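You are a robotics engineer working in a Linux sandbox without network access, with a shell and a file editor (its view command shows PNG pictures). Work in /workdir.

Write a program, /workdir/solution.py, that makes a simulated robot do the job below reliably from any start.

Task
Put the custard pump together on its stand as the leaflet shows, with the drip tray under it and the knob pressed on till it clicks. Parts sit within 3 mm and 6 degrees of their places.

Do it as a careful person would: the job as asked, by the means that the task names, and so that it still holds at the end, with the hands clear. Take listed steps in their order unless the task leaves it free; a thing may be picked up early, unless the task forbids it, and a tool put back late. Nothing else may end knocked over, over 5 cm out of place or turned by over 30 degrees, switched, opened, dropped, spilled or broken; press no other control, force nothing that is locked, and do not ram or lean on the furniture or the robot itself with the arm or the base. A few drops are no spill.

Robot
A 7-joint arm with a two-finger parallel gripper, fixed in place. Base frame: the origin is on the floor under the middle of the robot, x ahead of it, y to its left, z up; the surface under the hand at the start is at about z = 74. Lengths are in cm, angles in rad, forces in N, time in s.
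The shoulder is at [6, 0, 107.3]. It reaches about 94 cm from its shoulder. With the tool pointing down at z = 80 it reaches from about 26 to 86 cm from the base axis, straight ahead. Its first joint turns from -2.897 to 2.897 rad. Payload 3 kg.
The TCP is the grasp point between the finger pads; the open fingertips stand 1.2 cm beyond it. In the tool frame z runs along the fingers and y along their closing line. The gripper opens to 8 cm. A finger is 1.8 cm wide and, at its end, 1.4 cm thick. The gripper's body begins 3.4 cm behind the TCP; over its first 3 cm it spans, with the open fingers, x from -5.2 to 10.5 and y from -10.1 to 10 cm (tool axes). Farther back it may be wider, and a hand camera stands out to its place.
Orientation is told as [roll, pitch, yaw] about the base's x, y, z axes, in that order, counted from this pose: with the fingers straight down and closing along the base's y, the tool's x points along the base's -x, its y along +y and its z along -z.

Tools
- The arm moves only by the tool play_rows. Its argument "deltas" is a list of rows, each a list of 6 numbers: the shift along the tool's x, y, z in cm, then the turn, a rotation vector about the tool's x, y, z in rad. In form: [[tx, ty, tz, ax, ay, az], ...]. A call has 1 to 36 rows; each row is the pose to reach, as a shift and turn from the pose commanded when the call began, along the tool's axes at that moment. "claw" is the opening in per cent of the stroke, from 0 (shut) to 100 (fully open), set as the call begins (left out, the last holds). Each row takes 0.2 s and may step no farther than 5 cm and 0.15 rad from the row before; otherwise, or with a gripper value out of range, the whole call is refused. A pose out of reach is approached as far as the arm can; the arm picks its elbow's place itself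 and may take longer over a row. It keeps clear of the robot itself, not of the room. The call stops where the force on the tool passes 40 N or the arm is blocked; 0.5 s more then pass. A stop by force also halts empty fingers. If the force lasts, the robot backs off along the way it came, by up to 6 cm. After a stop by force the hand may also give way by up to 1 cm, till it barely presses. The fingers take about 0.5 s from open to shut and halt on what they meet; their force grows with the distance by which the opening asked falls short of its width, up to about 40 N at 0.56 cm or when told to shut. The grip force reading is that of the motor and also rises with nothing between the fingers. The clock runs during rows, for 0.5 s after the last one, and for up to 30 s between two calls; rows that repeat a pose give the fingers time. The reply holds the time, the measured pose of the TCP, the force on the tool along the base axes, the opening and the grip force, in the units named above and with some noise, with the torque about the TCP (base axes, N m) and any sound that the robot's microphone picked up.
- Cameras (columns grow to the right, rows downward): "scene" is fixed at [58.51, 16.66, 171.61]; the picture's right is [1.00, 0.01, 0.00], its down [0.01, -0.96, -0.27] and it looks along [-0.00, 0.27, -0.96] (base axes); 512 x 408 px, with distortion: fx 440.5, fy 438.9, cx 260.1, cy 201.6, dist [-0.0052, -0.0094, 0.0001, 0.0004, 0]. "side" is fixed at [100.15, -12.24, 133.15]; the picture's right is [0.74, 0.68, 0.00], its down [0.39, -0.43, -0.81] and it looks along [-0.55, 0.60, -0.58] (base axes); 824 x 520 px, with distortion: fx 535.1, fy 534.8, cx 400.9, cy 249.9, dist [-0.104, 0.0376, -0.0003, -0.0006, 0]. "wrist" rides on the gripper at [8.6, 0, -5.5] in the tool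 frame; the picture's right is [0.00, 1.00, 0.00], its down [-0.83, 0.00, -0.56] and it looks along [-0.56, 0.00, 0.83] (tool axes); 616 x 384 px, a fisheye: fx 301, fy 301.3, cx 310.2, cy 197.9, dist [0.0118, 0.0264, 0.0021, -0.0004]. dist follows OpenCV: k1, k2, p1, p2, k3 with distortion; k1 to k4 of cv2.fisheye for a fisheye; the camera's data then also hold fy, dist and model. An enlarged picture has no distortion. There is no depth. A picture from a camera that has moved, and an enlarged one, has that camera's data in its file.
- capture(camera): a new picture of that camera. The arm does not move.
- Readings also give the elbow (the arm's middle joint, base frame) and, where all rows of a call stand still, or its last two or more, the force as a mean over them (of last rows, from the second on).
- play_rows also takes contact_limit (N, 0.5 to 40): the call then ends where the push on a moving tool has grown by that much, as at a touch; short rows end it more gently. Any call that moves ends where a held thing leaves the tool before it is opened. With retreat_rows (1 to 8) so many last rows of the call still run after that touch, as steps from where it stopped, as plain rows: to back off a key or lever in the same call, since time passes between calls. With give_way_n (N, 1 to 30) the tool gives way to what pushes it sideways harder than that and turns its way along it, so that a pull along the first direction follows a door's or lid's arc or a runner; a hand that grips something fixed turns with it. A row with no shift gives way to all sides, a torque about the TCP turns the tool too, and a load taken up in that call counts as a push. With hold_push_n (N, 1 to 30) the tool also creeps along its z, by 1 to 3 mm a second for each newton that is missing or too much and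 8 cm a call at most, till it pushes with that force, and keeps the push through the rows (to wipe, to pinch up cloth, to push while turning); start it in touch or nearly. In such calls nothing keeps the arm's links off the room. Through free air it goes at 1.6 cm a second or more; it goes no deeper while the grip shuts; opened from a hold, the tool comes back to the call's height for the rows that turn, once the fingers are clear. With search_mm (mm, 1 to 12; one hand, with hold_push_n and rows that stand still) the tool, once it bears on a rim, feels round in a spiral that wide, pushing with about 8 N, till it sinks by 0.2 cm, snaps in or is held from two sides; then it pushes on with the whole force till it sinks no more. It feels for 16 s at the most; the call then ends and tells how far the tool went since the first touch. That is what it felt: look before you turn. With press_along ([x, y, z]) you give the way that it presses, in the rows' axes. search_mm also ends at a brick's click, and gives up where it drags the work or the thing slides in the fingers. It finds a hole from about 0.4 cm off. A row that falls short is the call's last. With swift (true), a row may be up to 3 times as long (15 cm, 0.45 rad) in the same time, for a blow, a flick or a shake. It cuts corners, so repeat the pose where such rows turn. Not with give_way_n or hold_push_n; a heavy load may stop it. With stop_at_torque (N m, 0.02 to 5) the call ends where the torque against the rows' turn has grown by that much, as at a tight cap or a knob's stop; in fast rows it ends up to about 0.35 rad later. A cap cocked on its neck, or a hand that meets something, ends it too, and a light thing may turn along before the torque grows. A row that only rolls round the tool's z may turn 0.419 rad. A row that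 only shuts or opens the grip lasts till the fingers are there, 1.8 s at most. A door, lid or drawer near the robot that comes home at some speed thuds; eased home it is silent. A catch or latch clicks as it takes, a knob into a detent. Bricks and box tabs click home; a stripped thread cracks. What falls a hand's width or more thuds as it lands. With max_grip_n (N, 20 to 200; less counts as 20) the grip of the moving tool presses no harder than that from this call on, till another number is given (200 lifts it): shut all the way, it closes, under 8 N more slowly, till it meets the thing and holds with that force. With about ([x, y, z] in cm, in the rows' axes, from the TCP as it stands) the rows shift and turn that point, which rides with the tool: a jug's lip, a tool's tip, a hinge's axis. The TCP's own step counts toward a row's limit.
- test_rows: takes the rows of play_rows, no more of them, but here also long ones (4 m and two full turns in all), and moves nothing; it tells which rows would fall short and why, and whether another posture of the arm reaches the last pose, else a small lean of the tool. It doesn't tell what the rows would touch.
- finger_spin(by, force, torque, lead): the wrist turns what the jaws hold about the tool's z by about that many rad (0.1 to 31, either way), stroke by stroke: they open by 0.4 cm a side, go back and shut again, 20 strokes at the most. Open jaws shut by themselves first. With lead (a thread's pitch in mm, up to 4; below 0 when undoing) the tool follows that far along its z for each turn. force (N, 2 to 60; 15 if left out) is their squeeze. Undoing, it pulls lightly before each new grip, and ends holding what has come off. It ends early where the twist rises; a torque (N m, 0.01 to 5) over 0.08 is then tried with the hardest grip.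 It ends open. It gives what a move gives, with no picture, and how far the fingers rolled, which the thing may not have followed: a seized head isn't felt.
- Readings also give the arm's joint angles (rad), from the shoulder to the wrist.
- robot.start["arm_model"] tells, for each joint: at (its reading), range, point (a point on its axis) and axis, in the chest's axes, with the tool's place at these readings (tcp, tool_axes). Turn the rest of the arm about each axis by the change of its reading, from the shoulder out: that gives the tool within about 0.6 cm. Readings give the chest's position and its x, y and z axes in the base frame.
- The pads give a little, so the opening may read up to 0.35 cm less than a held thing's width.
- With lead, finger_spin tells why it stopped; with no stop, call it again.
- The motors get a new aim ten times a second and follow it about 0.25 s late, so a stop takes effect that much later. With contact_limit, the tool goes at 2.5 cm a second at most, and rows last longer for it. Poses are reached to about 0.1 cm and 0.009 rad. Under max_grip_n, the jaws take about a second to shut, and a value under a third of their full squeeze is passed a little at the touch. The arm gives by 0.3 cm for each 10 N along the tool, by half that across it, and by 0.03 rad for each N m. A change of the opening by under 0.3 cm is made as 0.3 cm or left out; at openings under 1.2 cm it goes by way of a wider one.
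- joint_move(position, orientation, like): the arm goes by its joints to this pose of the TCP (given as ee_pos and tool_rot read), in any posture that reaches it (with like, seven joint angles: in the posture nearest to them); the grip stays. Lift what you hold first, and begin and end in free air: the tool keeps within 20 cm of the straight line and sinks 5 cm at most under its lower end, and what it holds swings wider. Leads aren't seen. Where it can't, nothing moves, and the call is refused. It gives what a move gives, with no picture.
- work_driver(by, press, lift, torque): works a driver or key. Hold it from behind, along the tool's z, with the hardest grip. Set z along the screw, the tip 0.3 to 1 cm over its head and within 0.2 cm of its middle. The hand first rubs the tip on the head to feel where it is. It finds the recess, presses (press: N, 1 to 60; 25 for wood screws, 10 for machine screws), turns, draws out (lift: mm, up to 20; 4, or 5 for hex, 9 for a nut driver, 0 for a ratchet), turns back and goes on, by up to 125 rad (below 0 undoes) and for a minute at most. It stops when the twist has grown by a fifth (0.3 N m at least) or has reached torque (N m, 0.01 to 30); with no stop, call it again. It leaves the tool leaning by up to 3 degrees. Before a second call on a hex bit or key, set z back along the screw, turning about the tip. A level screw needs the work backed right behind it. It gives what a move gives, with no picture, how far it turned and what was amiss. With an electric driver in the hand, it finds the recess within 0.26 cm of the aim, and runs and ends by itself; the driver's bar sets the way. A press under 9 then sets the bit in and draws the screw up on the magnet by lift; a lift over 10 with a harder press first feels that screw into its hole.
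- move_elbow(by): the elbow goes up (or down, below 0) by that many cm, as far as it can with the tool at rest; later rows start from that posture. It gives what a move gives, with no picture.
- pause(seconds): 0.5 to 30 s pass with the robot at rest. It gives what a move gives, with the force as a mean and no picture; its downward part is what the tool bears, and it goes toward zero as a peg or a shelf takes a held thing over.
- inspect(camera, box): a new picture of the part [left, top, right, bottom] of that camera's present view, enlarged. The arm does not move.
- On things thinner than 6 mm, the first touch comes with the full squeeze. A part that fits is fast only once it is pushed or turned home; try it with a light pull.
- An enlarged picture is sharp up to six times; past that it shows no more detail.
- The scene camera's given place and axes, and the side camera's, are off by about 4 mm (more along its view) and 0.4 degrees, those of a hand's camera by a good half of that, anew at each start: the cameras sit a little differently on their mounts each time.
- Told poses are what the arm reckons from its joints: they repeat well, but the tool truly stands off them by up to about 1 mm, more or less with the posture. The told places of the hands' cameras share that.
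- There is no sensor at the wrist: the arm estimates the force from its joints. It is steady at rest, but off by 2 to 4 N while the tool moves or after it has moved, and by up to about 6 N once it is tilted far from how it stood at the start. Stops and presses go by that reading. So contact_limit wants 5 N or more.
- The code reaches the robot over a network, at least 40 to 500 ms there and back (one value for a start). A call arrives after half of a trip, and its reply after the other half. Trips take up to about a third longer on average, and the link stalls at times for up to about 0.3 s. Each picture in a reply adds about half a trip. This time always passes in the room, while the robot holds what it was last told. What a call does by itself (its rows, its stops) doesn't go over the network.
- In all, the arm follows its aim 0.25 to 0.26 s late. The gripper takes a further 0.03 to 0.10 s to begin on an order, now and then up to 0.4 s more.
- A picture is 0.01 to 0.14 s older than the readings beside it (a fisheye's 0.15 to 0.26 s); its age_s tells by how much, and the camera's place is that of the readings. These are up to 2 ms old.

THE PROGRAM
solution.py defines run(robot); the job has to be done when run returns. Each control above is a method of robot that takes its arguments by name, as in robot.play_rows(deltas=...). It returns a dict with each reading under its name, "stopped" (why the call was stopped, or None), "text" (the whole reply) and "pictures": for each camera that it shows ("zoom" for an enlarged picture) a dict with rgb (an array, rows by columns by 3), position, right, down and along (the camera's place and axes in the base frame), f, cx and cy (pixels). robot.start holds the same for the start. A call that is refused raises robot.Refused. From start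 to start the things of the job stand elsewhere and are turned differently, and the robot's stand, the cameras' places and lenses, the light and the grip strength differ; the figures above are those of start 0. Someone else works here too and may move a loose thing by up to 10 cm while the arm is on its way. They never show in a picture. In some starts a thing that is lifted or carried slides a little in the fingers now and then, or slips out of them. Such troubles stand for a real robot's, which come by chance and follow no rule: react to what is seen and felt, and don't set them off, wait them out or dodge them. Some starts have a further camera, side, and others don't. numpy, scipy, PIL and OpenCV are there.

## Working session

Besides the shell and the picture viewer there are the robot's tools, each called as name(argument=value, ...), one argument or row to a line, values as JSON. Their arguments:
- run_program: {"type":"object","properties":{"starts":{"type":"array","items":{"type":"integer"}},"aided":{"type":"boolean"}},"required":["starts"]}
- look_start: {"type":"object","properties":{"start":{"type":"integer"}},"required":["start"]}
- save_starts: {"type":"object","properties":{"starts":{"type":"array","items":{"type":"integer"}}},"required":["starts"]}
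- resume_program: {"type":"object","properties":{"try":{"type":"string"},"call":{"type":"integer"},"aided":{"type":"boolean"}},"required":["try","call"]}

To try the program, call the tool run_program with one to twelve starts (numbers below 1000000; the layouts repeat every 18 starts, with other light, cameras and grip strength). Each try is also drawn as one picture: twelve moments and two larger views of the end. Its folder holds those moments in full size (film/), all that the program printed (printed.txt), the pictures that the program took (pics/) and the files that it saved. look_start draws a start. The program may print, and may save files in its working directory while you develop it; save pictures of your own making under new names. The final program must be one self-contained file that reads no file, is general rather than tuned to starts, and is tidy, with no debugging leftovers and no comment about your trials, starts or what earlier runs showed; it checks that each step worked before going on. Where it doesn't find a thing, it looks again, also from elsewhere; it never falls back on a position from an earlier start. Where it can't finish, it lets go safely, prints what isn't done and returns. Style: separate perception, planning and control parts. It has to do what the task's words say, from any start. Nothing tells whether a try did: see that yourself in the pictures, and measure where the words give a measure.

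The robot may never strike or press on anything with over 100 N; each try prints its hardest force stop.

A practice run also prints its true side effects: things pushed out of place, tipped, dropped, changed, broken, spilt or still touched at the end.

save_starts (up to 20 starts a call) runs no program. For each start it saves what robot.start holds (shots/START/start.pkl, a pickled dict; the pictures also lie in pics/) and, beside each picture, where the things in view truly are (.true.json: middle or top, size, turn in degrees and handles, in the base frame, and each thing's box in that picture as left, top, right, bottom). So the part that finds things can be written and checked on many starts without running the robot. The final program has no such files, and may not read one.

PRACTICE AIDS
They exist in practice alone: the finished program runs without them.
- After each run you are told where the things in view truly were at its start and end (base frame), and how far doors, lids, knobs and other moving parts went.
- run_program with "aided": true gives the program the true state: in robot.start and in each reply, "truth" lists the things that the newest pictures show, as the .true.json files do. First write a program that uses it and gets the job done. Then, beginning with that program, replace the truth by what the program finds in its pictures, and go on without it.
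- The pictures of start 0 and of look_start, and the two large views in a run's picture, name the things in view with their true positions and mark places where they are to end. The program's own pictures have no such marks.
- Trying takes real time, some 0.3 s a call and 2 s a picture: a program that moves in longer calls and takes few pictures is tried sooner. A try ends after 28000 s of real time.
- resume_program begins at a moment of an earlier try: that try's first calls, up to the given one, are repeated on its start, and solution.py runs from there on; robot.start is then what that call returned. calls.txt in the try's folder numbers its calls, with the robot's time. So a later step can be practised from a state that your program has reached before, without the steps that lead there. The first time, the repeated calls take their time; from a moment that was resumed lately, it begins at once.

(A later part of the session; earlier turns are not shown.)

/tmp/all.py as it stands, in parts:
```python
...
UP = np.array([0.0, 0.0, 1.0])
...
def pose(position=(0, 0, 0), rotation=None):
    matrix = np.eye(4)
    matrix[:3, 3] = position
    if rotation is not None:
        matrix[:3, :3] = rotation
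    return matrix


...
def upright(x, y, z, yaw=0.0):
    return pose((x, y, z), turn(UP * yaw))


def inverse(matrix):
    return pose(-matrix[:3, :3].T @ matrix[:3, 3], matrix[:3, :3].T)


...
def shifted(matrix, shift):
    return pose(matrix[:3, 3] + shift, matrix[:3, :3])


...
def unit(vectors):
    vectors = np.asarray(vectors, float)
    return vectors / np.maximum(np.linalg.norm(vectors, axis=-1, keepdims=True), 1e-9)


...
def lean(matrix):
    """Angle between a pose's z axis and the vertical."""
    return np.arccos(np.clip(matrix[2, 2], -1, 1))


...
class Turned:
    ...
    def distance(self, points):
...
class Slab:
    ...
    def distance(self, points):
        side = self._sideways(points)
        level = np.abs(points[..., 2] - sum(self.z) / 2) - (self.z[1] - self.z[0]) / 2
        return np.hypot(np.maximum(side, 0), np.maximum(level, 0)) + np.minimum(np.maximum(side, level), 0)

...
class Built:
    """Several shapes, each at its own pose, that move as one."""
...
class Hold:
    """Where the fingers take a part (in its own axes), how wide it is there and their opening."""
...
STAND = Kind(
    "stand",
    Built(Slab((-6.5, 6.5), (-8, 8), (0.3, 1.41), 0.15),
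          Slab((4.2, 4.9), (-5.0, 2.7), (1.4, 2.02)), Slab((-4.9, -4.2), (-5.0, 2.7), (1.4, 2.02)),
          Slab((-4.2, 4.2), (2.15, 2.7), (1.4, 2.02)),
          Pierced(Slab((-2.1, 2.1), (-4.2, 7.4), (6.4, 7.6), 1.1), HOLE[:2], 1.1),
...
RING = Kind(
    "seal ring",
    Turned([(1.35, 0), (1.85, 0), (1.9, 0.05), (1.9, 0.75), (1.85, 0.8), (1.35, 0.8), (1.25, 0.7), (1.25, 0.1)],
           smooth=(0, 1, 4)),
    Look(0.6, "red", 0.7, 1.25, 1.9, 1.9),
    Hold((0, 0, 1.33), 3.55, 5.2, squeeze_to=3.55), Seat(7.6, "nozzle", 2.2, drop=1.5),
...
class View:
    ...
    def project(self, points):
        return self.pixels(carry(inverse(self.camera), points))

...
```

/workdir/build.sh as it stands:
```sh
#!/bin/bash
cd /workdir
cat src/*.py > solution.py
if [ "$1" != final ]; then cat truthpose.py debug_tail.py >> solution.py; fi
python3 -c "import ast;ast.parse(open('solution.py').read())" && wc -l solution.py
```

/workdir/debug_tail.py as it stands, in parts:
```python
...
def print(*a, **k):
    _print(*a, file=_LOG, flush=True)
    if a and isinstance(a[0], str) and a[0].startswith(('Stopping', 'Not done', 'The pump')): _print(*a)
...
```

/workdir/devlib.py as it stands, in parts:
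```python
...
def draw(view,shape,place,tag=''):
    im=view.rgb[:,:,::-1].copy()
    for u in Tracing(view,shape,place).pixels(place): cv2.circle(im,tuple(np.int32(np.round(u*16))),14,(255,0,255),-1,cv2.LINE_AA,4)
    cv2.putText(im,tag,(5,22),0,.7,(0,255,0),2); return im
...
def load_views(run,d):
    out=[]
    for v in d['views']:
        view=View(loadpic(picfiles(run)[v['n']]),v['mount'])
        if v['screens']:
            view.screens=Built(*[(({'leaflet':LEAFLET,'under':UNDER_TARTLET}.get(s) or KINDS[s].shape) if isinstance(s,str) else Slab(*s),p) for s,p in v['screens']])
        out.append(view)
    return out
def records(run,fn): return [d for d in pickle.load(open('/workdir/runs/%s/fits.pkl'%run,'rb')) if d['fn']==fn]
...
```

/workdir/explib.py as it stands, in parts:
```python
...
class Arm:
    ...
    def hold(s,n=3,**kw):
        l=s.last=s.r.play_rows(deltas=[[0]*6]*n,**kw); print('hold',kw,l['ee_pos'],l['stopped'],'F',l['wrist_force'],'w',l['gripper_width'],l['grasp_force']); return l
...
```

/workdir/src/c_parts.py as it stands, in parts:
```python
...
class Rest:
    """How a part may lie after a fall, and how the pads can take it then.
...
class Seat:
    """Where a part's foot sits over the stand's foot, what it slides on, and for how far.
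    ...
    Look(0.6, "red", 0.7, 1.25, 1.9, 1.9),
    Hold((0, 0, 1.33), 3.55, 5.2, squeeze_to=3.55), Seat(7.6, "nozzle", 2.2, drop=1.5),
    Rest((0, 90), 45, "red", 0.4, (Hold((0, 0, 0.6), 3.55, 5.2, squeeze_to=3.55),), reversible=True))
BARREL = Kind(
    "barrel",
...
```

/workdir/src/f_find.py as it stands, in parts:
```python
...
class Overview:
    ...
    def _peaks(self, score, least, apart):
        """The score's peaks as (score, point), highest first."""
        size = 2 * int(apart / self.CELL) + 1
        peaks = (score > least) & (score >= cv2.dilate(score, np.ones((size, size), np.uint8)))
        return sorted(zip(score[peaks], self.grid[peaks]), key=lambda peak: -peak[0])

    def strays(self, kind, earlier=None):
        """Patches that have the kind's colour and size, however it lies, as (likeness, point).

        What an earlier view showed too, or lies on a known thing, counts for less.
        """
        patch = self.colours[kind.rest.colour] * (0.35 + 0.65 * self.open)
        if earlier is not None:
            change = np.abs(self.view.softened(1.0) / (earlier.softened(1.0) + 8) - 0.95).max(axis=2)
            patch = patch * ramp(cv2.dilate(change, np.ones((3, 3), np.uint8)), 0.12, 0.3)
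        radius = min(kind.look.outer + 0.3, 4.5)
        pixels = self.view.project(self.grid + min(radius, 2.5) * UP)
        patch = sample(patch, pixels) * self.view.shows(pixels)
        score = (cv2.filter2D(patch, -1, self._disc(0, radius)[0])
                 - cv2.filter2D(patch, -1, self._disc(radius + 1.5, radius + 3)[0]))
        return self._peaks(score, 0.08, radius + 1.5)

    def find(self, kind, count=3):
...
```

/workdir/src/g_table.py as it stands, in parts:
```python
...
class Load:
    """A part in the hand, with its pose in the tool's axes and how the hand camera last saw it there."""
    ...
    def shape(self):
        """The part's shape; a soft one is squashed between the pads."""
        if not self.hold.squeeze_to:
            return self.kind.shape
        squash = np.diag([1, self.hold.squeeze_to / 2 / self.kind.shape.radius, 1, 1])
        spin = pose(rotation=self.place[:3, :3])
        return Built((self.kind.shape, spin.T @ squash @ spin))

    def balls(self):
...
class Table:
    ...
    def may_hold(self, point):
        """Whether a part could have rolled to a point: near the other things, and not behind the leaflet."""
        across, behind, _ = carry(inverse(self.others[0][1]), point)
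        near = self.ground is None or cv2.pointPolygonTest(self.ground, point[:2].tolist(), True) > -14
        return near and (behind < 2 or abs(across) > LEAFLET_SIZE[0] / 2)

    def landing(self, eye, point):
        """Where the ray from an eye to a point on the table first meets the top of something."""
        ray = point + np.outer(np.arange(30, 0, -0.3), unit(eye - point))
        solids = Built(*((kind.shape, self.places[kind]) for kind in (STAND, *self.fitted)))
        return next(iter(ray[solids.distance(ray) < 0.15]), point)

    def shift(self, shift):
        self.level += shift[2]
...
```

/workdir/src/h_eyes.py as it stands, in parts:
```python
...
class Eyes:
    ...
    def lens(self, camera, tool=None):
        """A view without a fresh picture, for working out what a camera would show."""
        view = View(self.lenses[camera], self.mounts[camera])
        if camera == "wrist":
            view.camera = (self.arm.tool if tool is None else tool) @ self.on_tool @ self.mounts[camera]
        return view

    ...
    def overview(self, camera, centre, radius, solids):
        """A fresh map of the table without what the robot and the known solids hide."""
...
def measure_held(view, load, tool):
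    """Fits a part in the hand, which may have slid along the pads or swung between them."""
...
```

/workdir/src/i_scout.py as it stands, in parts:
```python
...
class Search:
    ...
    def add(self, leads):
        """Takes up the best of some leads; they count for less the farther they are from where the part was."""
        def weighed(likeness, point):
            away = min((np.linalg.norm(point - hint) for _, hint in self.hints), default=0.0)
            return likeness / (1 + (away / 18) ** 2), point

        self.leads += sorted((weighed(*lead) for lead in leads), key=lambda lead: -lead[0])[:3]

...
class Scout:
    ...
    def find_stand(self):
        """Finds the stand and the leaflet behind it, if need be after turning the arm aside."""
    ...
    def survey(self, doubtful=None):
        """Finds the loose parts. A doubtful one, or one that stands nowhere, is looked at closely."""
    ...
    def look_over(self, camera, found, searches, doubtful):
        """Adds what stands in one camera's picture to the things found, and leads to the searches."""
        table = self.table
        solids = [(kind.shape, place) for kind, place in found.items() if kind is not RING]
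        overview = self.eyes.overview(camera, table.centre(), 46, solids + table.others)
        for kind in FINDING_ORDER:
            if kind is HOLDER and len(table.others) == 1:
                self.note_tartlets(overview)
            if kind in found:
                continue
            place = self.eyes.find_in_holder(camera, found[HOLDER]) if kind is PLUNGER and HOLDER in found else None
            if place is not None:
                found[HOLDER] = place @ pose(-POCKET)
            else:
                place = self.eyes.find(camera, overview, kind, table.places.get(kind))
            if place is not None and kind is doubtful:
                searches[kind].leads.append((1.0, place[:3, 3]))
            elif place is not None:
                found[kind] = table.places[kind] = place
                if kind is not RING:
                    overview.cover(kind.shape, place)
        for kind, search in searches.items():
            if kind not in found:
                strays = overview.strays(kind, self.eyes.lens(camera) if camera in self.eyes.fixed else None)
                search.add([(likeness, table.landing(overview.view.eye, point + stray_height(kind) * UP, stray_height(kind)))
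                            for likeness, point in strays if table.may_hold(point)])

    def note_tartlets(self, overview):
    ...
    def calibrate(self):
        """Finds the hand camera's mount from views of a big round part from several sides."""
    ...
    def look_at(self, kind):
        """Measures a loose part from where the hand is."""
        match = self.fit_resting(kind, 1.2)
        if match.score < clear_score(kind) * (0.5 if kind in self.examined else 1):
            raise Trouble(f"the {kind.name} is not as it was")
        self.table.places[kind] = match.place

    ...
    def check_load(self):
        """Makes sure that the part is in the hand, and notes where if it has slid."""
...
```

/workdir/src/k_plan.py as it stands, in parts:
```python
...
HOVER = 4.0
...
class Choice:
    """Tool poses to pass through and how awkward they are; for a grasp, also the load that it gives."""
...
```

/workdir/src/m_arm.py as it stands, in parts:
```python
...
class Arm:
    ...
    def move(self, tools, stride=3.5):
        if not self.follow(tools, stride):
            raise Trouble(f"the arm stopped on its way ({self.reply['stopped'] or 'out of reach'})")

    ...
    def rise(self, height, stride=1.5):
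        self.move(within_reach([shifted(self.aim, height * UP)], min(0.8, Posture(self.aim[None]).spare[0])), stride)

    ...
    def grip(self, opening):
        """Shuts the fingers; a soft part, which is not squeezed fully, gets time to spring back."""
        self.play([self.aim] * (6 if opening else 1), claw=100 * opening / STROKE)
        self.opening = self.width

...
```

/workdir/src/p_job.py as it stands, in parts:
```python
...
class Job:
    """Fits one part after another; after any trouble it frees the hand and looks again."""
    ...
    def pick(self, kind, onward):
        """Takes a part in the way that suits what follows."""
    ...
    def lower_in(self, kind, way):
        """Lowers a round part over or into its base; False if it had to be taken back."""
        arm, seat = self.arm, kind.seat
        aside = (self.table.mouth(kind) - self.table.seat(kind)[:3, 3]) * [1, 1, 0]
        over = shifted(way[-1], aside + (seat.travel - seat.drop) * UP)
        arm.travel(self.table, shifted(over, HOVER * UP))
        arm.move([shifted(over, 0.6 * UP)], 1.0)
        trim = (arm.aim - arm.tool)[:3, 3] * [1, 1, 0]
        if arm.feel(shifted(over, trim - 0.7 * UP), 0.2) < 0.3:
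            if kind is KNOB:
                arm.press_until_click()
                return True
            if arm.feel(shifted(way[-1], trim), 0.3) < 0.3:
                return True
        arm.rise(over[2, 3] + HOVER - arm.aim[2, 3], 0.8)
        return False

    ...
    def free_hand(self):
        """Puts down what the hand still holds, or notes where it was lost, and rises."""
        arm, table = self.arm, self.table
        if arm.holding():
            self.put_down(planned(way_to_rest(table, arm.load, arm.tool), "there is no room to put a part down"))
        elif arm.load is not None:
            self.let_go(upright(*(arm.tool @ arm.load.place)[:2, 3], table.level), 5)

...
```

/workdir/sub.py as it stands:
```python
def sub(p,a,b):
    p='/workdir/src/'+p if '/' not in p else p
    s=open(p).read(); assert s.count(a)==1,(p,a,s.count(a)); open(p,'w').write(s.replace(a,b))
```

```bash
cd /workdir && python3 - <<'EOF'
from sub import sub
sub('g_table.py','''    def landing(self, eye, point):
        """Where the ray from an eye to a point on the table first meets the top of something."""
        ray = point + np.outer(np.arange(30, 0, -0.3), unit(eye - point))
        solids = Built(*((kind.shape, self.places[kind]) for kind in (STAND, *self.fitted)))
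        return next(iter(ray[solids.distance(ray) < 0.15]), point)

''','')
sub('i_scout.py','''                strays = overview.strays(kind, self.eyes.lens(camera) if camera in self.eyes.fixed else None)
                search.add([(likeness, table.landing(overview.view.eye, point + stray_height(kind) * UP, stray_height(kind)))
                            for likeness, point in strays if table.may_hold(point)])
''','''                strays = overview.strays(kind, Built(*solids), self.eyes.lens(camera) if camera in self.eyes.fixed else None)
                search.add([lead for lead in strays if table.may_hold(lead[1])])
''')
sub('f_find.py','''    def strays(self, kind, earlier=None):
        """Patches that have the kind's colour and size, however it lies, as (likeness, point).

        What an earlier view showed too, or lies on a known thing, counts for less.
        """''','''    def strays(self, kind, solids, earlier=None):
        """Patches that have the kind's colour and size, however it lies, as (likeness, point).

        What an earlier view showed too counts for less, and so does what shows on top of the known solids.
        """''')
sub('f_find.py','''        radius = min(kind.look.outer + 0.3, 4.5)
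        pixels = self.view.project(self.grid + min(radius, 2.5) * UP)
''','''        radius, rise = min(kind.look.outer + 0.3, 4.5), min(kind.look.outer, 2.0) * UP
        pixels = self.view.project(self.grid + rise)
''')
sub('f_find.py','''        return self._peaks(score, 0.08, radius + 1.5)
''','''        leads = []
        for likeness, point in self._peaks(score, 0.08, radius + 1.5):
            ray = point + rise + np.outer(np.arange(30, 0, -0.3), unit(self.view.eye - point))
            leads.append((likeness, next(iter(ray[solids.distance(ray) < 0.15]), point)))
        return leads
''')
EOF
cat > exp_ring.py <<'EOF'
def _run(robot):
    job = Job(robot); table = job.table; arm = job.arm
    job.scout.find_stand(); job.scout.survey(); job.scout.calibrate()
    for squeeze in (3.55, 3.1, 2.7, 2.3) * 2:
        object.__setattr__(RING, 'hold', Hold((0, 0, 1.33), squeeze, 5.2, squeeze_to=squeeze))
        try:
            job.pick(RING, lambda rest, load: Choice(0))
            print('RESULT squeeze', squeeze, arm.width, arm.reply['grasp_force'], arm.tool[2, 3], np.degrees(lean(arm.tool)))
            home = arm.aim
            for k in range(2):
                arm.move([shifted(home, 10 * UP)]); arm.move([home]); job.scout.check_load()
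            job.free_hand(); table.places[RING] = upright(*table.places[RING][:2, 3], table.level); job.scout.look_at(RING)
        except Trouble as e:
            print('Looking again', e); job.free_hand(); job.scout.survey(RING)
EOF
./mkexp.sh exp_ring.py
```

```text
(no output)
```

run_program(
  starts=[15,11],
  aided=true,
)

```text
start 15: the program ran to its end; ended at 321 s after 190 calls; force stops 0; side effects: none; picture: runs/025_start15/film.png
truly, at the start (base frame, cm): custard pump stand middle [68.4, -19.4, 77.8], turned -90.0 degrees; drip tray middle [52.0, -35.5, 74.9], turned -35.0 degrees; pump nozzle middle [79.7, -31.7, 76.4], turned -48.0 degrees; seal ring middle [62.8, -36.4, 74.4], turned 99.0 degrees; pump barrel middle [58.5, -49.0, 76.6], turned -22.0 degrees; plunger spring middle [56.3, -18.3, 75.3], turned 110.0 degrees; custard hopper middle [70.6, -2.3, 77.6], turned 102.0 degrees; pump plunger middle [69.9, -41.9, 80.1], turned -97.0 degrees; custard sieve middle [52.1, 6.5, 75.0], turned -166.0 degrees; hopper lid middle [47.2, -9.1, 75.3], turned 97.0 degrees; plunger knob middle [48.4, -23.2, 75.3], turned 76.0 degrees
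truly, at the end (base frame, cm): custard pump stand middle [68.4, -19.4, 77.8], turned -90.0 degrees; drip tray middle [52.0, -35.5, 74.9], turned -35.0 degrees; pump nozzle middle [79.7, -31.7, 76.4], turned -48.0 degrees; seal ring middle [61.6, -40.5, 74.4], turned 176.0 degrees; pump barrel middle [58.5, -49.0, 76.6], turned -22.0 degrees; plunger spring middle [56.3, -18.3, 75.3], turned 110.0 degrees; custard hopper middle [70.6, -2.3, 77.6], turned 102.0 degrees; pump plunger middle [69.9, -41.9, 80.1], turned -97.0 degrees; custard sieve middle [52.1, 6.5, 75.0], turned -166.0 degrees; hopper lid middle [47.2, -9.1, 75.3], turned 97.0 degrees; plunger knob middle [48.4, -23.2, 75.3], turned 76.0 degrees; pump parts holder middle [70.2, -39.2, 75.1], turned -97.0 degrees; tartlet middle [59.3, -58.5, 75.5], turned 140.0 degrees; narrow tray middle [63.5, -58.5, 74.4], turned -90.0 degrees; tartlet middle [67.7, -58.5, 75.5], turned -170.0 degrees; tartlet middle [50.9, -58.5, 75.5], turned 90.0 degrees

start 11: the program ran to its end; ended at 369 s after 198 calls; force stops 0; side effects: none; picture: runs/025_start11/film.png
truly, at the start (base frame, cm): custard pump stand middle [53.4, 35.1, 77.8], turned -49.0 degrees; drip tray middle [42.7, 22.3, 74.9], turned -170.0 degrees; pump nozzle middle [74.5, 21.8, 76.4], turned -16.0 degrees; seal ring middle [51.9, 5.4, 74.4], turned 144.0 degrees; pump barrel middle [56.6, 9.7, 76.6], turned 7.0 degrees; plunger spring middle [62.5, 14.6, 75.3], turned 110.0 degrees; custard hopper middle [43.3, 45.7, 77.6], turned -43.0 degrees; pump plunger middle [71.3, 26.3, 80.1], turned -35.0 degrees; custard sieve middle [36.3, 61.7, 75.0], turned -101.0 degrees; hopper lid middle [24.2, 41.5, 75.3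], turned -153.0 degrees; plunger knob middle [64.6, 5.5, 75.3], turned -139.0 degrees; pump parts holder middle [69.0, 27.9, 75.1], turned -35.0 degrees
truly, at the end (base frame, cm): custard pump stand middle [53.4, 35.1, 77.8], turned -49.0 degrees; drip tray middle [42.7, 22.3, 74.9], turned -170.0 degrees; pump nozzle middle [74.5, 21.8, 76.4], turned -16.0 degrees; seal ring middle [55.0, 18.6, 74.4], turned 49.0 degrees; pump barrel middle [56.6, 9.7, 76.6], turned 7.0 degrees; plunger spring middle [62.5, 14.6, 75.3], turned 110.0 degrees; custard hopper middle [43.3, 45.7, 77.6], turned -43.0 degrees; pump plunger middle [71.3, 26.3, 80.1], turned -35.0 degrees; custard sieve middle [36.3, 61.7, 75.0], turned -101.0 degrees; hopper lid middle [24.2, 41.5, 75.3], turned -153.0 degrees; plunger knob middle [64.6, 5.5, 75.3], turned -139.0 degrees; pump parts holder middle [69.0, 27.9, 75.1], turned -35.0 degrees; tartlet middle [76.2, 0.6, 75.5], turned -175.0 degrees; tartlet middle [70.3, -5.4, 75.5], turned 135.0 degrees; narrow tray middle [79.2, 3.5, 74.4], turned -45.0 degrees; tartlet middle [82.2, 6.5, 75.5], turned -125.0 degrees
```

```bash
cd /workdir && for s in 15 11; do grep -a "RESULT\|held\|Looking\|fallen\|MISSING" runs/025_start$s/log.txt | sed 's/turn.*//; s/F\[[^]]*\]//' | cut -c1-100; done
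```

```text
   held seal ring 0.43/0.00 slid [-0.06 -0.02  0.07] 
RESULT squeeze 3.55 3.42 1.4 78.82 179.88540844097602
   held seal ring 0.41/0.43 slid [0.04 0.01 0.03] 
   held seal ring 0.41/0.43 slid [0.03 0.01 0.02] 
   held seal ring 0.49/0.00 slid [ 0.15 -0.03 -0.11] 
RESULT squeeze 3.1 3.0 3.0 78.78 179.83794311711208
   held seal ring 0.42/0.49 slid [-0.1   0.    0.06] 
   held seal ring 0.43/0.49 slid [-0.1   0.01  0.04] 
   held seal ring 0.38/0.00 slid [ 0.11  0.01 -0.07] 
RESULT squeeze 2.7 2.83 3.6 78.8 179.83794311711208
   held seal ring 0.38/0.38 slid [ 0.07  0.   -0.08] 
   held seal ring 0.36/0.38 slid [ 0.07 -0.   -0.09] 
  #101 play_[6] {'claw': 28.75} t167 [61.77, -40.19, 75.43]  w2.54/7 q3=0.18 stopped in row 5: the h
   held seal ring 0.36/0.00 slid [ 0.08  0.01 -0.05] 
RESULT squeeze 2.3 2.46 8.0 78.92 179.83794311711208
   held seal ring 0.30/0.36 slid [ 0.04 -0.   -0.01] 
   held seal ring 0.30/0.36 slid [ 0.04 -0.   -0.03] 
   held seal ring 0.49/0.00 slid [ 0.08 -0.01 -0.07] 
RESULT squeeze 3.55 3.45 3.0 78.82 179.83794311711208
   held seal ring 0.44/0.49 slid [-0.06 -0.    0.13] 
   held seal ring 0.38/0.49 slid [0.04 0.01 0.06] 
   held seal ring 0.48/0.00 slid [ 0.07  0.01 -0.06] 
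RESULT squeeze 3.1 2.98 3.0 78.77 179.88540844097602
   held seal ring 0.41/0.48 slid [-0.03 -0.    0.09] 
   held seal ring 0.42/0.48 slid [-0.02 -0.    0.09] 
   held seal ring 0.42/0.00 slid [ 0.1   0.01 -0.08] 
RESULT squeeze 2.7 2.81 3.9 78.78 179.88540844097602
   held seal ring 0.37/0.42 slid [ 0.03 -0.   -0.04] 
   held seal ring 0.34/0.42 slid [ 0.02 -0.01 -0.04] 
   held seal ring 0.38/0.00 slid [ 0.09  0.02 -0.07] 
RESULT squeeze 2.3 2.43 8.7 78.81 179.88540844097602
   held seal ring 0.35/0.38 slid [ 0.06  0.   -0.03] 
   held seal ring 0.35/0.38 slid [ 0.05  0.   -0.03] 
   held seal ring 0.44/0.00 slid [ 0.13 -0.01 -0.1 ] 
RESULT squeeze 3.55 3.5 0.7 78.81 179.88540844097602
   held seal ring 0.43/0.44 slid [-0.01 -0.02  0.26] 
   held seal ring 0.43/0.43 slid [-0.04 -0.02  0.04] 
   held seal ring 0.43/0.00 slid [ 0.15 -0.01 -0.13] 
RESULT squeeze 3.1 3.15 1.7 78.82 179.8718827592688
   held seal ring 0.45/0.43 slid [ 0.09 -0.02  0.1 ] 
   held seal ring 0.46/0.43 slid [0.11 0.01 0.1 ] 
   held seal ring 0.43/0.00 slid [ 0.02  0.01 -0.02] 
RESULT squeeze 2.7 2.62 5.8 78.82 179.69145296189663
   held seal ring 0.42/0.43 slid [-0.01 -0.01 -0.04] 
   held seal ring 0.42/0.43 slid [-0.02 -0.01 -0.05] 
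  #102 play_[6] {'claw': 28.75} t177 [55.08, 18.44, 75.36]  w2.48/8 q3=0.23 stopped in row 4: the he
   held seal ring 0.30/0.00 slid [ 0.05  0.01 -0.08] 
RESULT squeeze 2.3 2.45 8.1 78.82 179.4717593491538
   held seal ring 0.32/0.30 slid [0.1  0.   0.04] 
   held seal ring 0.31/0.30 slid [ 0.05  0.   -0.04] 
   held seal ring 0.40/0.00 slid [ 0.12 -0.   -0.1 ] 
RESULT squeeze 3.55 3.6 1.6 78.74 179.74376562102833
  #125 play_[6]  t216 [55.23, 18.52, 85.24]  w3.57/0 q3=0.36 heard: thud | stopped in row 3: the hel
Looking again the seal ring has slipped out of the fingers
   fallen seal ring 0.50 lead [50.1 21.9 74. ] err [ 0.13 -0.05 -0.03] tilt 0.0/180 cpu 12
   held seal ring 0.39/0.00 slid [ 0.13 -0.04 -0.08] 
RESULT squeeze 3.1 3.11 3.0 78.83 179.69145296189427
   held seal ring 0.42/0.39 slid [ 0.05  0.02 -0.03] 
   held seal ring 0.43/0.39 slid [ 0.06  0.01 -0.05] 
   held seal ring 0.35/0.00 slid [ 0.13 -0.01 -0.06] 
RESULT squeeze 2.7 2.8 3.7 78.86 179.66591143436142
   held seal ring 0.38/0.35 slid [ 0.07 -0.   -0.08] 
   held seal ring 0.37/0.35 slid [ 0.07 -0.   -0.07] 
  #185 play_[6] {'claw': 28.75} t342 [55.04, 18.48, 75.46]  w2.45/8 q3=-0.00 stopped in row 3: the h
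   held seal ring 0.26/0.00 slid [-0.02  0.08 -0.08] 
RESULT squeeze 2.3 2.45 8.4 78.93 179.67588655833555
   held seal ring 0.22/0.26 slid [-0.03 -0.   -0.03] 
   held seal ring 0.20/0.26 slid [-0.03 -0.01 -0.02] 
```

```bash
cd /workdir && python3 - <<'EOF'
from sub import sub
sub('g_table.py','''        squash = np.diag([1, self.hold.squeeze_to / 2 / self.kind.shape.radius, 1, 1])
        spin = pose(rotation=self.place[:3, :3])
        return Built((self.kind.shape, spin.T @ squash @ spin))
''','''        squash = 1 - self.hold.squeeze_to / 2 / self.kind.shape.radius
        spin = pose(rotation=self.place[:3, :3])
        return Built((self.kind.shape, spin.T @ np.diag([1 + 0.7 * squash, 1 - squash, 1, 1]) @ spin))
''')
sub('c_parts.py','''    Hold((0, 0, 1.33), 3.55, 5.2, squeeze_to=3.55), Seat(7.6, "nozzle", 2.2, drop=1.5),
    Rest((0, 90), 45, "red", 0.4, (Hold((0, 0, 0.6), 3.55, 5.2, squeeze_to=3.55),), reversible=True))
''','''    Hold((0, 0, 1.33), 2.75, 5.2, squeeze_to=2.75), Seat(7.6, "nozzle", 2.2, drop=1.5),
    Rest((0, 90), 45, "red", 0.4, (Hold((0, 0, 0.6), 2.75, 5.2, squeeze_to=2.75),), reversible=True))
RING_NEARLY_ROUND = 3.55
''')
sub('p_job.py','''        arm.move([shifted(over, 0.6 * UP)], 1.0)
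        trim =''','''        arm.move([shifted(over, 0.6 * UP)], 1.0)
        if kind is RING:
            arm.grip(RING_NEARLY_ROUND)
        trim =''')
sub('p_job.py','''        arm.rise(over[2, 3] + HOVER - arm.aim[2, 3], 0.8)
''','''        arm.grip(arm.load.hold.squeeze_to)
        arm.rise(over[2, 3] + HOVER - arm.aim[2, 3], 0.8)
''')
EOF
cat > /tmp/r.py <<'EOF'
exec(open('/workdir/devlib.py').read())
ims=[]
for run in ('025_start15','025_start11'):
    R=records(run,'held')
    for d in (R[6],R[7]):
        view=load_views(run,d)[0]; load=Load(RING,RING.hold,d['place'],None); m=measure_held(view,load,d['tool'])
        ims.append(cv2.resize(draw(view,load.shape(),m.place,'%.2f'%m.score),(400,400))); print((inverse(d['tool'])@m.place-d['place'])[:3,3])
cv2.imwrite('/tmp/m.jpg',np.hstack(ims))
EOF
python3 /tmp/r.py
```

```text
[ 0.02  0.   -0.02]
[0.03 0.01 0.01]
[0.09 0.01 0.07]
[ 0.08 -0.01  0.03]
```

View /tmp/m.jpg

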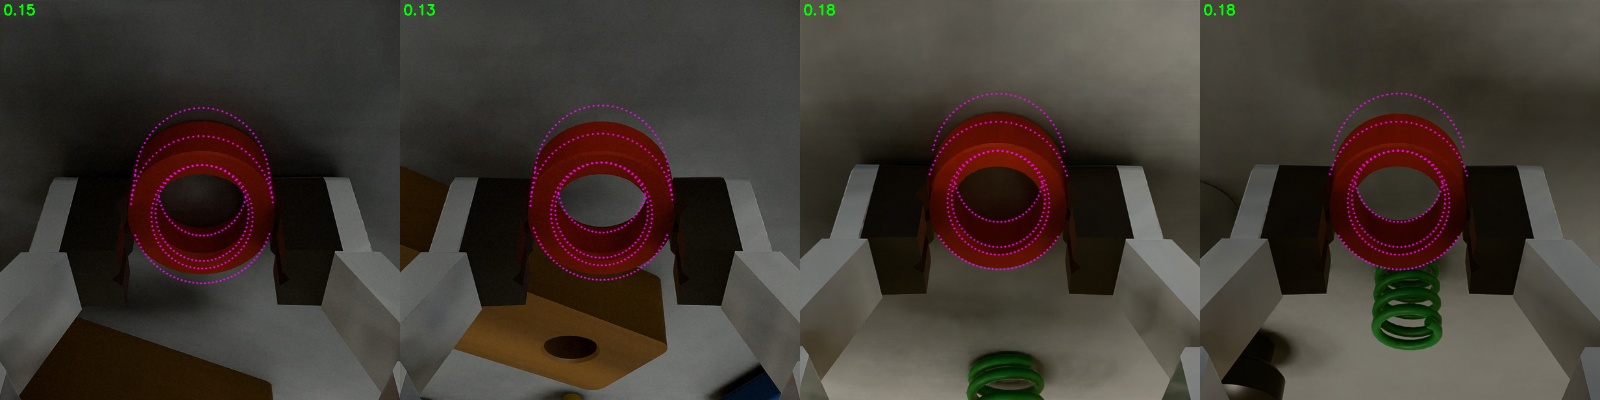

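```bash
cd /workdir && python3 - <<'EOF'
from sub import sub
sub('g_table.py','''        squash = 1 - self.hold.squeeze_to / 2 / self.kind.shape.radius
        spin = pose(rotation=self.place[:3, :3])
        return Built((self.kind.shape, spin.T @ np.diag([1 + 0.7 * squash, 1 - squash, 1, 1]) @ spin))
''','''        squash = np.diag([1, self.hold.squeeze_to / 2 / self.kind.shape.radius, 1, 1])
        spin = pose(rotation=self.place[:3, :3])
        return Built((self.kind.shape, spin.T @ squash @ spin))
''')
EOF
cat test_plan.py; (python3 test_plan.py 0 1 2 3 4 5 6 7 8 > /tmp/a.txt & python3 test_plan.py 9 10 11 12 13 14 15 16 17 > /tmp/b.txt; wait); cut -c1-220 /tmp/a.txt /tmp/b.txt; ./build.sh
```

```text
exec(open('/workdir/devlib.py').read())
for s in map(int,sys.argv[1:]):
    t=truth_table(s); out=[]; t0=time.time()
    for k in STEPS:
        for _ in range(4):
            p=preparation(t,k)
            if p is None: break
            out.append('[%s -> %s]'%(p[0].name,(p[1]-t.places[p[0]])[:2,3].round())); t.places[p[0]]=p[1]
        g=grasp(t,k,way_in)
        if g.tools is None: out.append(k.name.split()[-1][:4]+' NONE')
        else:
            tool=g.tools[-1]; ld=g.load; w=way_in(t.without(k),ld)
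            try: r=np.vstack(route(t.without(k),way_out(t,ld,tool,False)[-1],w.tools[0],k.hold.opening,ld)); z='%d'%r[:,2,3].max()
            except Trouble: z='NOROUTE'
            out.append('%s %d/%.0f/%s'%(k.name.split()[-1][:4],round(np.degrees(np.arcsin(-tool[2,0]))),g.cost,z)+(str((inverse(t.seat(k))@w.tools[1]@ld.place)[:3,3].round(1)) if k is TRAY else ''))
        t.places[k]=t.seat(k)
        if k in (RING,KNOB): out.append('tamp%.0f'%way_onto(t,k,Job.TAMPING[k]).cost)
        t.fitted.append(k)
    print(s,' '.join(out),'%.0fs'%(time.time()-t0))
0 tray 18/17/89[-0.  -7.2  3. ] nozz 0/3/89 ring 0/5/89 tamp1 barr 0/1/92 spri 0/4/94 hopp 0/1/98 plun 0/1/107 siev 0/4/104 lid 0/4/103 knob -10/3/103 tamp0 7s
1 tray 10/8/81[ 0.  -7.6  0. ] nozz 0/4/89 ring 0/5/89 tamp1 barr 18/4/92 spri 0/4/94 hopp 0/1/98 plun 0/1/107 siev 0/4/104 lid 0/4/103 knob 0/2/103 tamp0 13s
2 [drip tray -> [0. 0.]] tray 10/10/81[ 0.  -7.6  0. ] nozz 0/3/92 ring 0/5/89 tamp1 barr 0/1/92 spri 0/4/94 hopp 0/1/98 plun 0/1/107 siev 0/4/104 lid 0/4/103 knob 0/2/103 tamp0 14s
3 tray 10/8/81[-0.  -7.6  0. ] nozz 0/3/89 ring 0/5/89 tamp1 barr 0/1/92 [plunger -> [-19. -18.]] spri -42/17/94 hopp 0/1/98 plun 0/1/107 siev 0/4/104 lid 0/4/103 knob 0/3/103 tamp0 11s
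4 tray 10/18/86[ 0.  -7.2  3. ] nozz -10/5/90 ring 0/5/89 tamp1 barr 0/1/92 spri 0/4/94 hopp 0/1/98 plun 0/1/107 siev 0/4/104 lid 0/4/103 knob 0/2/103 tamp0 9s
5 tray 10/9/81[ 0.  -7.6  0. ] nozz 0/3/89 ring 0/5/89 tamp1 barr 0/1/92 spri 0/4/94 hopp 0/1/98 plun 10/2/107 siev 0/4/104 lid 0/4/103 knob -10/3/103 tamp0 8s
6 tray 10/12/81[-0.  -7.6  0. ] nozz 0/3/89 ring 0/5/89 tamp1 barr 0/1/92 spri 0/4/94 hopp 0/1/98 plun 0/1/107 siev 0/4/104 lid 0/4/103 knob -18/6/103 tamp0 11s
7 [knob -> [-18. -17.]] tray -10/12/86[-0.  -7.6  0. ] nozz 0/3/89 ring 0/5/89 tamp1 barr 0/1/92 spri 0/4/94 hopp 0/1/98 plun 10/3/107 siev 0/4/104 lid 0/4/103 knob 0/2/103 tamp0 14s
8 tray 10/14/87[ 7.  -0.7  1.2] nozz 0/3/89 ring 0/5/89 tamp1 barr 0/1/92 spri 0/4/94 hopp 0/1/98 plun 0/1/107 siev 0/4/104 lid 0/4/103 knob 10/5/103 tamp0 9s
9 [drip tray -> [2. 5.]] tray 10/10/81[-0.  -7.6  0. ] nozz 0/3/89 ring 0/5/89 tamp1 barr 0/1/92 spri 10/7/94 hopp 0/1/98 plun 0/1/107 siev 0/4/104 lid 0/4/103 knob 18/5/103 tamp0 11s
10 tray -10/15/82[ 7.  -0.7  1.2] nozz 0/4/89 ring 0/5/89 tamp1 barr 18/4/92 spri 0/4/94 hopp 0/1/98 plun 0/1/107 siev 0/4/104 lid 0/4/103 knob 0/2/103 tamp0 11s
11 [drip tray -> [ 1. -2.]] tray 10/13/81[ 0.  -7.6  0. ] nozz -10/6/92 ring 0/6/89 tamp1 barr 0/1/92 spri 0/4/94 hopp 0/1/98 plun 0/1/107 siev 0/4/104 lid 0/4/103 knob 0/2/103 tamp0 12s
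12 [drip tray -> [0. 2.]] tray 10/17/87[ 7.  -0.7  1.2] nozz 0/3/89 ring 0/5/89 tamp1 barr 0/2/92 spri 0/4/94 hopp 0/1/98 plun 0/1/107 siev 0/4/104 lid 0/4/103 knob 0/2/103 tamp0 12s
13 tray 10/8/81[ 0.  -7.6  0. ] nozz 18/8/90 ring 10/6/89 tamp1 barr 0/1/92 spri 0/4/94 hopp 0/1/98 plun 0/1/107 siev 0/4/104 lid 0/4/103 knob 0/2/103 tamp0 8s
14 tray 10/8/81[ 0.  -7.6  0. ] nozz 0/3/89 ring 0/5/89 tamp1 barr 0/1/92 spri 0/4/94 hopp 0/1/98 plun 0/1/107 siev 0/4/104 lid 0/4/103 knob 0/2/103 tamp0 10s
15 tray 10/15/86[ 0.  -7.2  3. ] nozz 10/4/90 ring 0/5/89 tamp1 barr 0/1/92 spri 0/4/94 hopp 0/1/98 plun 0/1/107 siev 0/4/104 lid 0/4/103 knob 0/2/103 tamp0 9s
16 tray -10/8/81[ 0.  -7.6  0. ] nozz 0/3/89 ring 0/5/89 tamp1 barr 0/1/92 spri 0/4/94 hopp 0/1/98 plun 0/1/107 siev 0/4/104 lid 0/4/103 knob 26/9/103 tamp0 8s
17 [drip tray -> [ 2. -0.]] tray 10/13/86[-0.  -7.2  3. ] nozz 10/4/90 ring 0/5/89 tamp1 barr 18/7/92 spri 0/4/94 hopp 0/1/98 plun 10/2/107 siev 0/4/104 lid 0/4/103 knob 0/3/103 tamp0 11s
2509 solution.py
```

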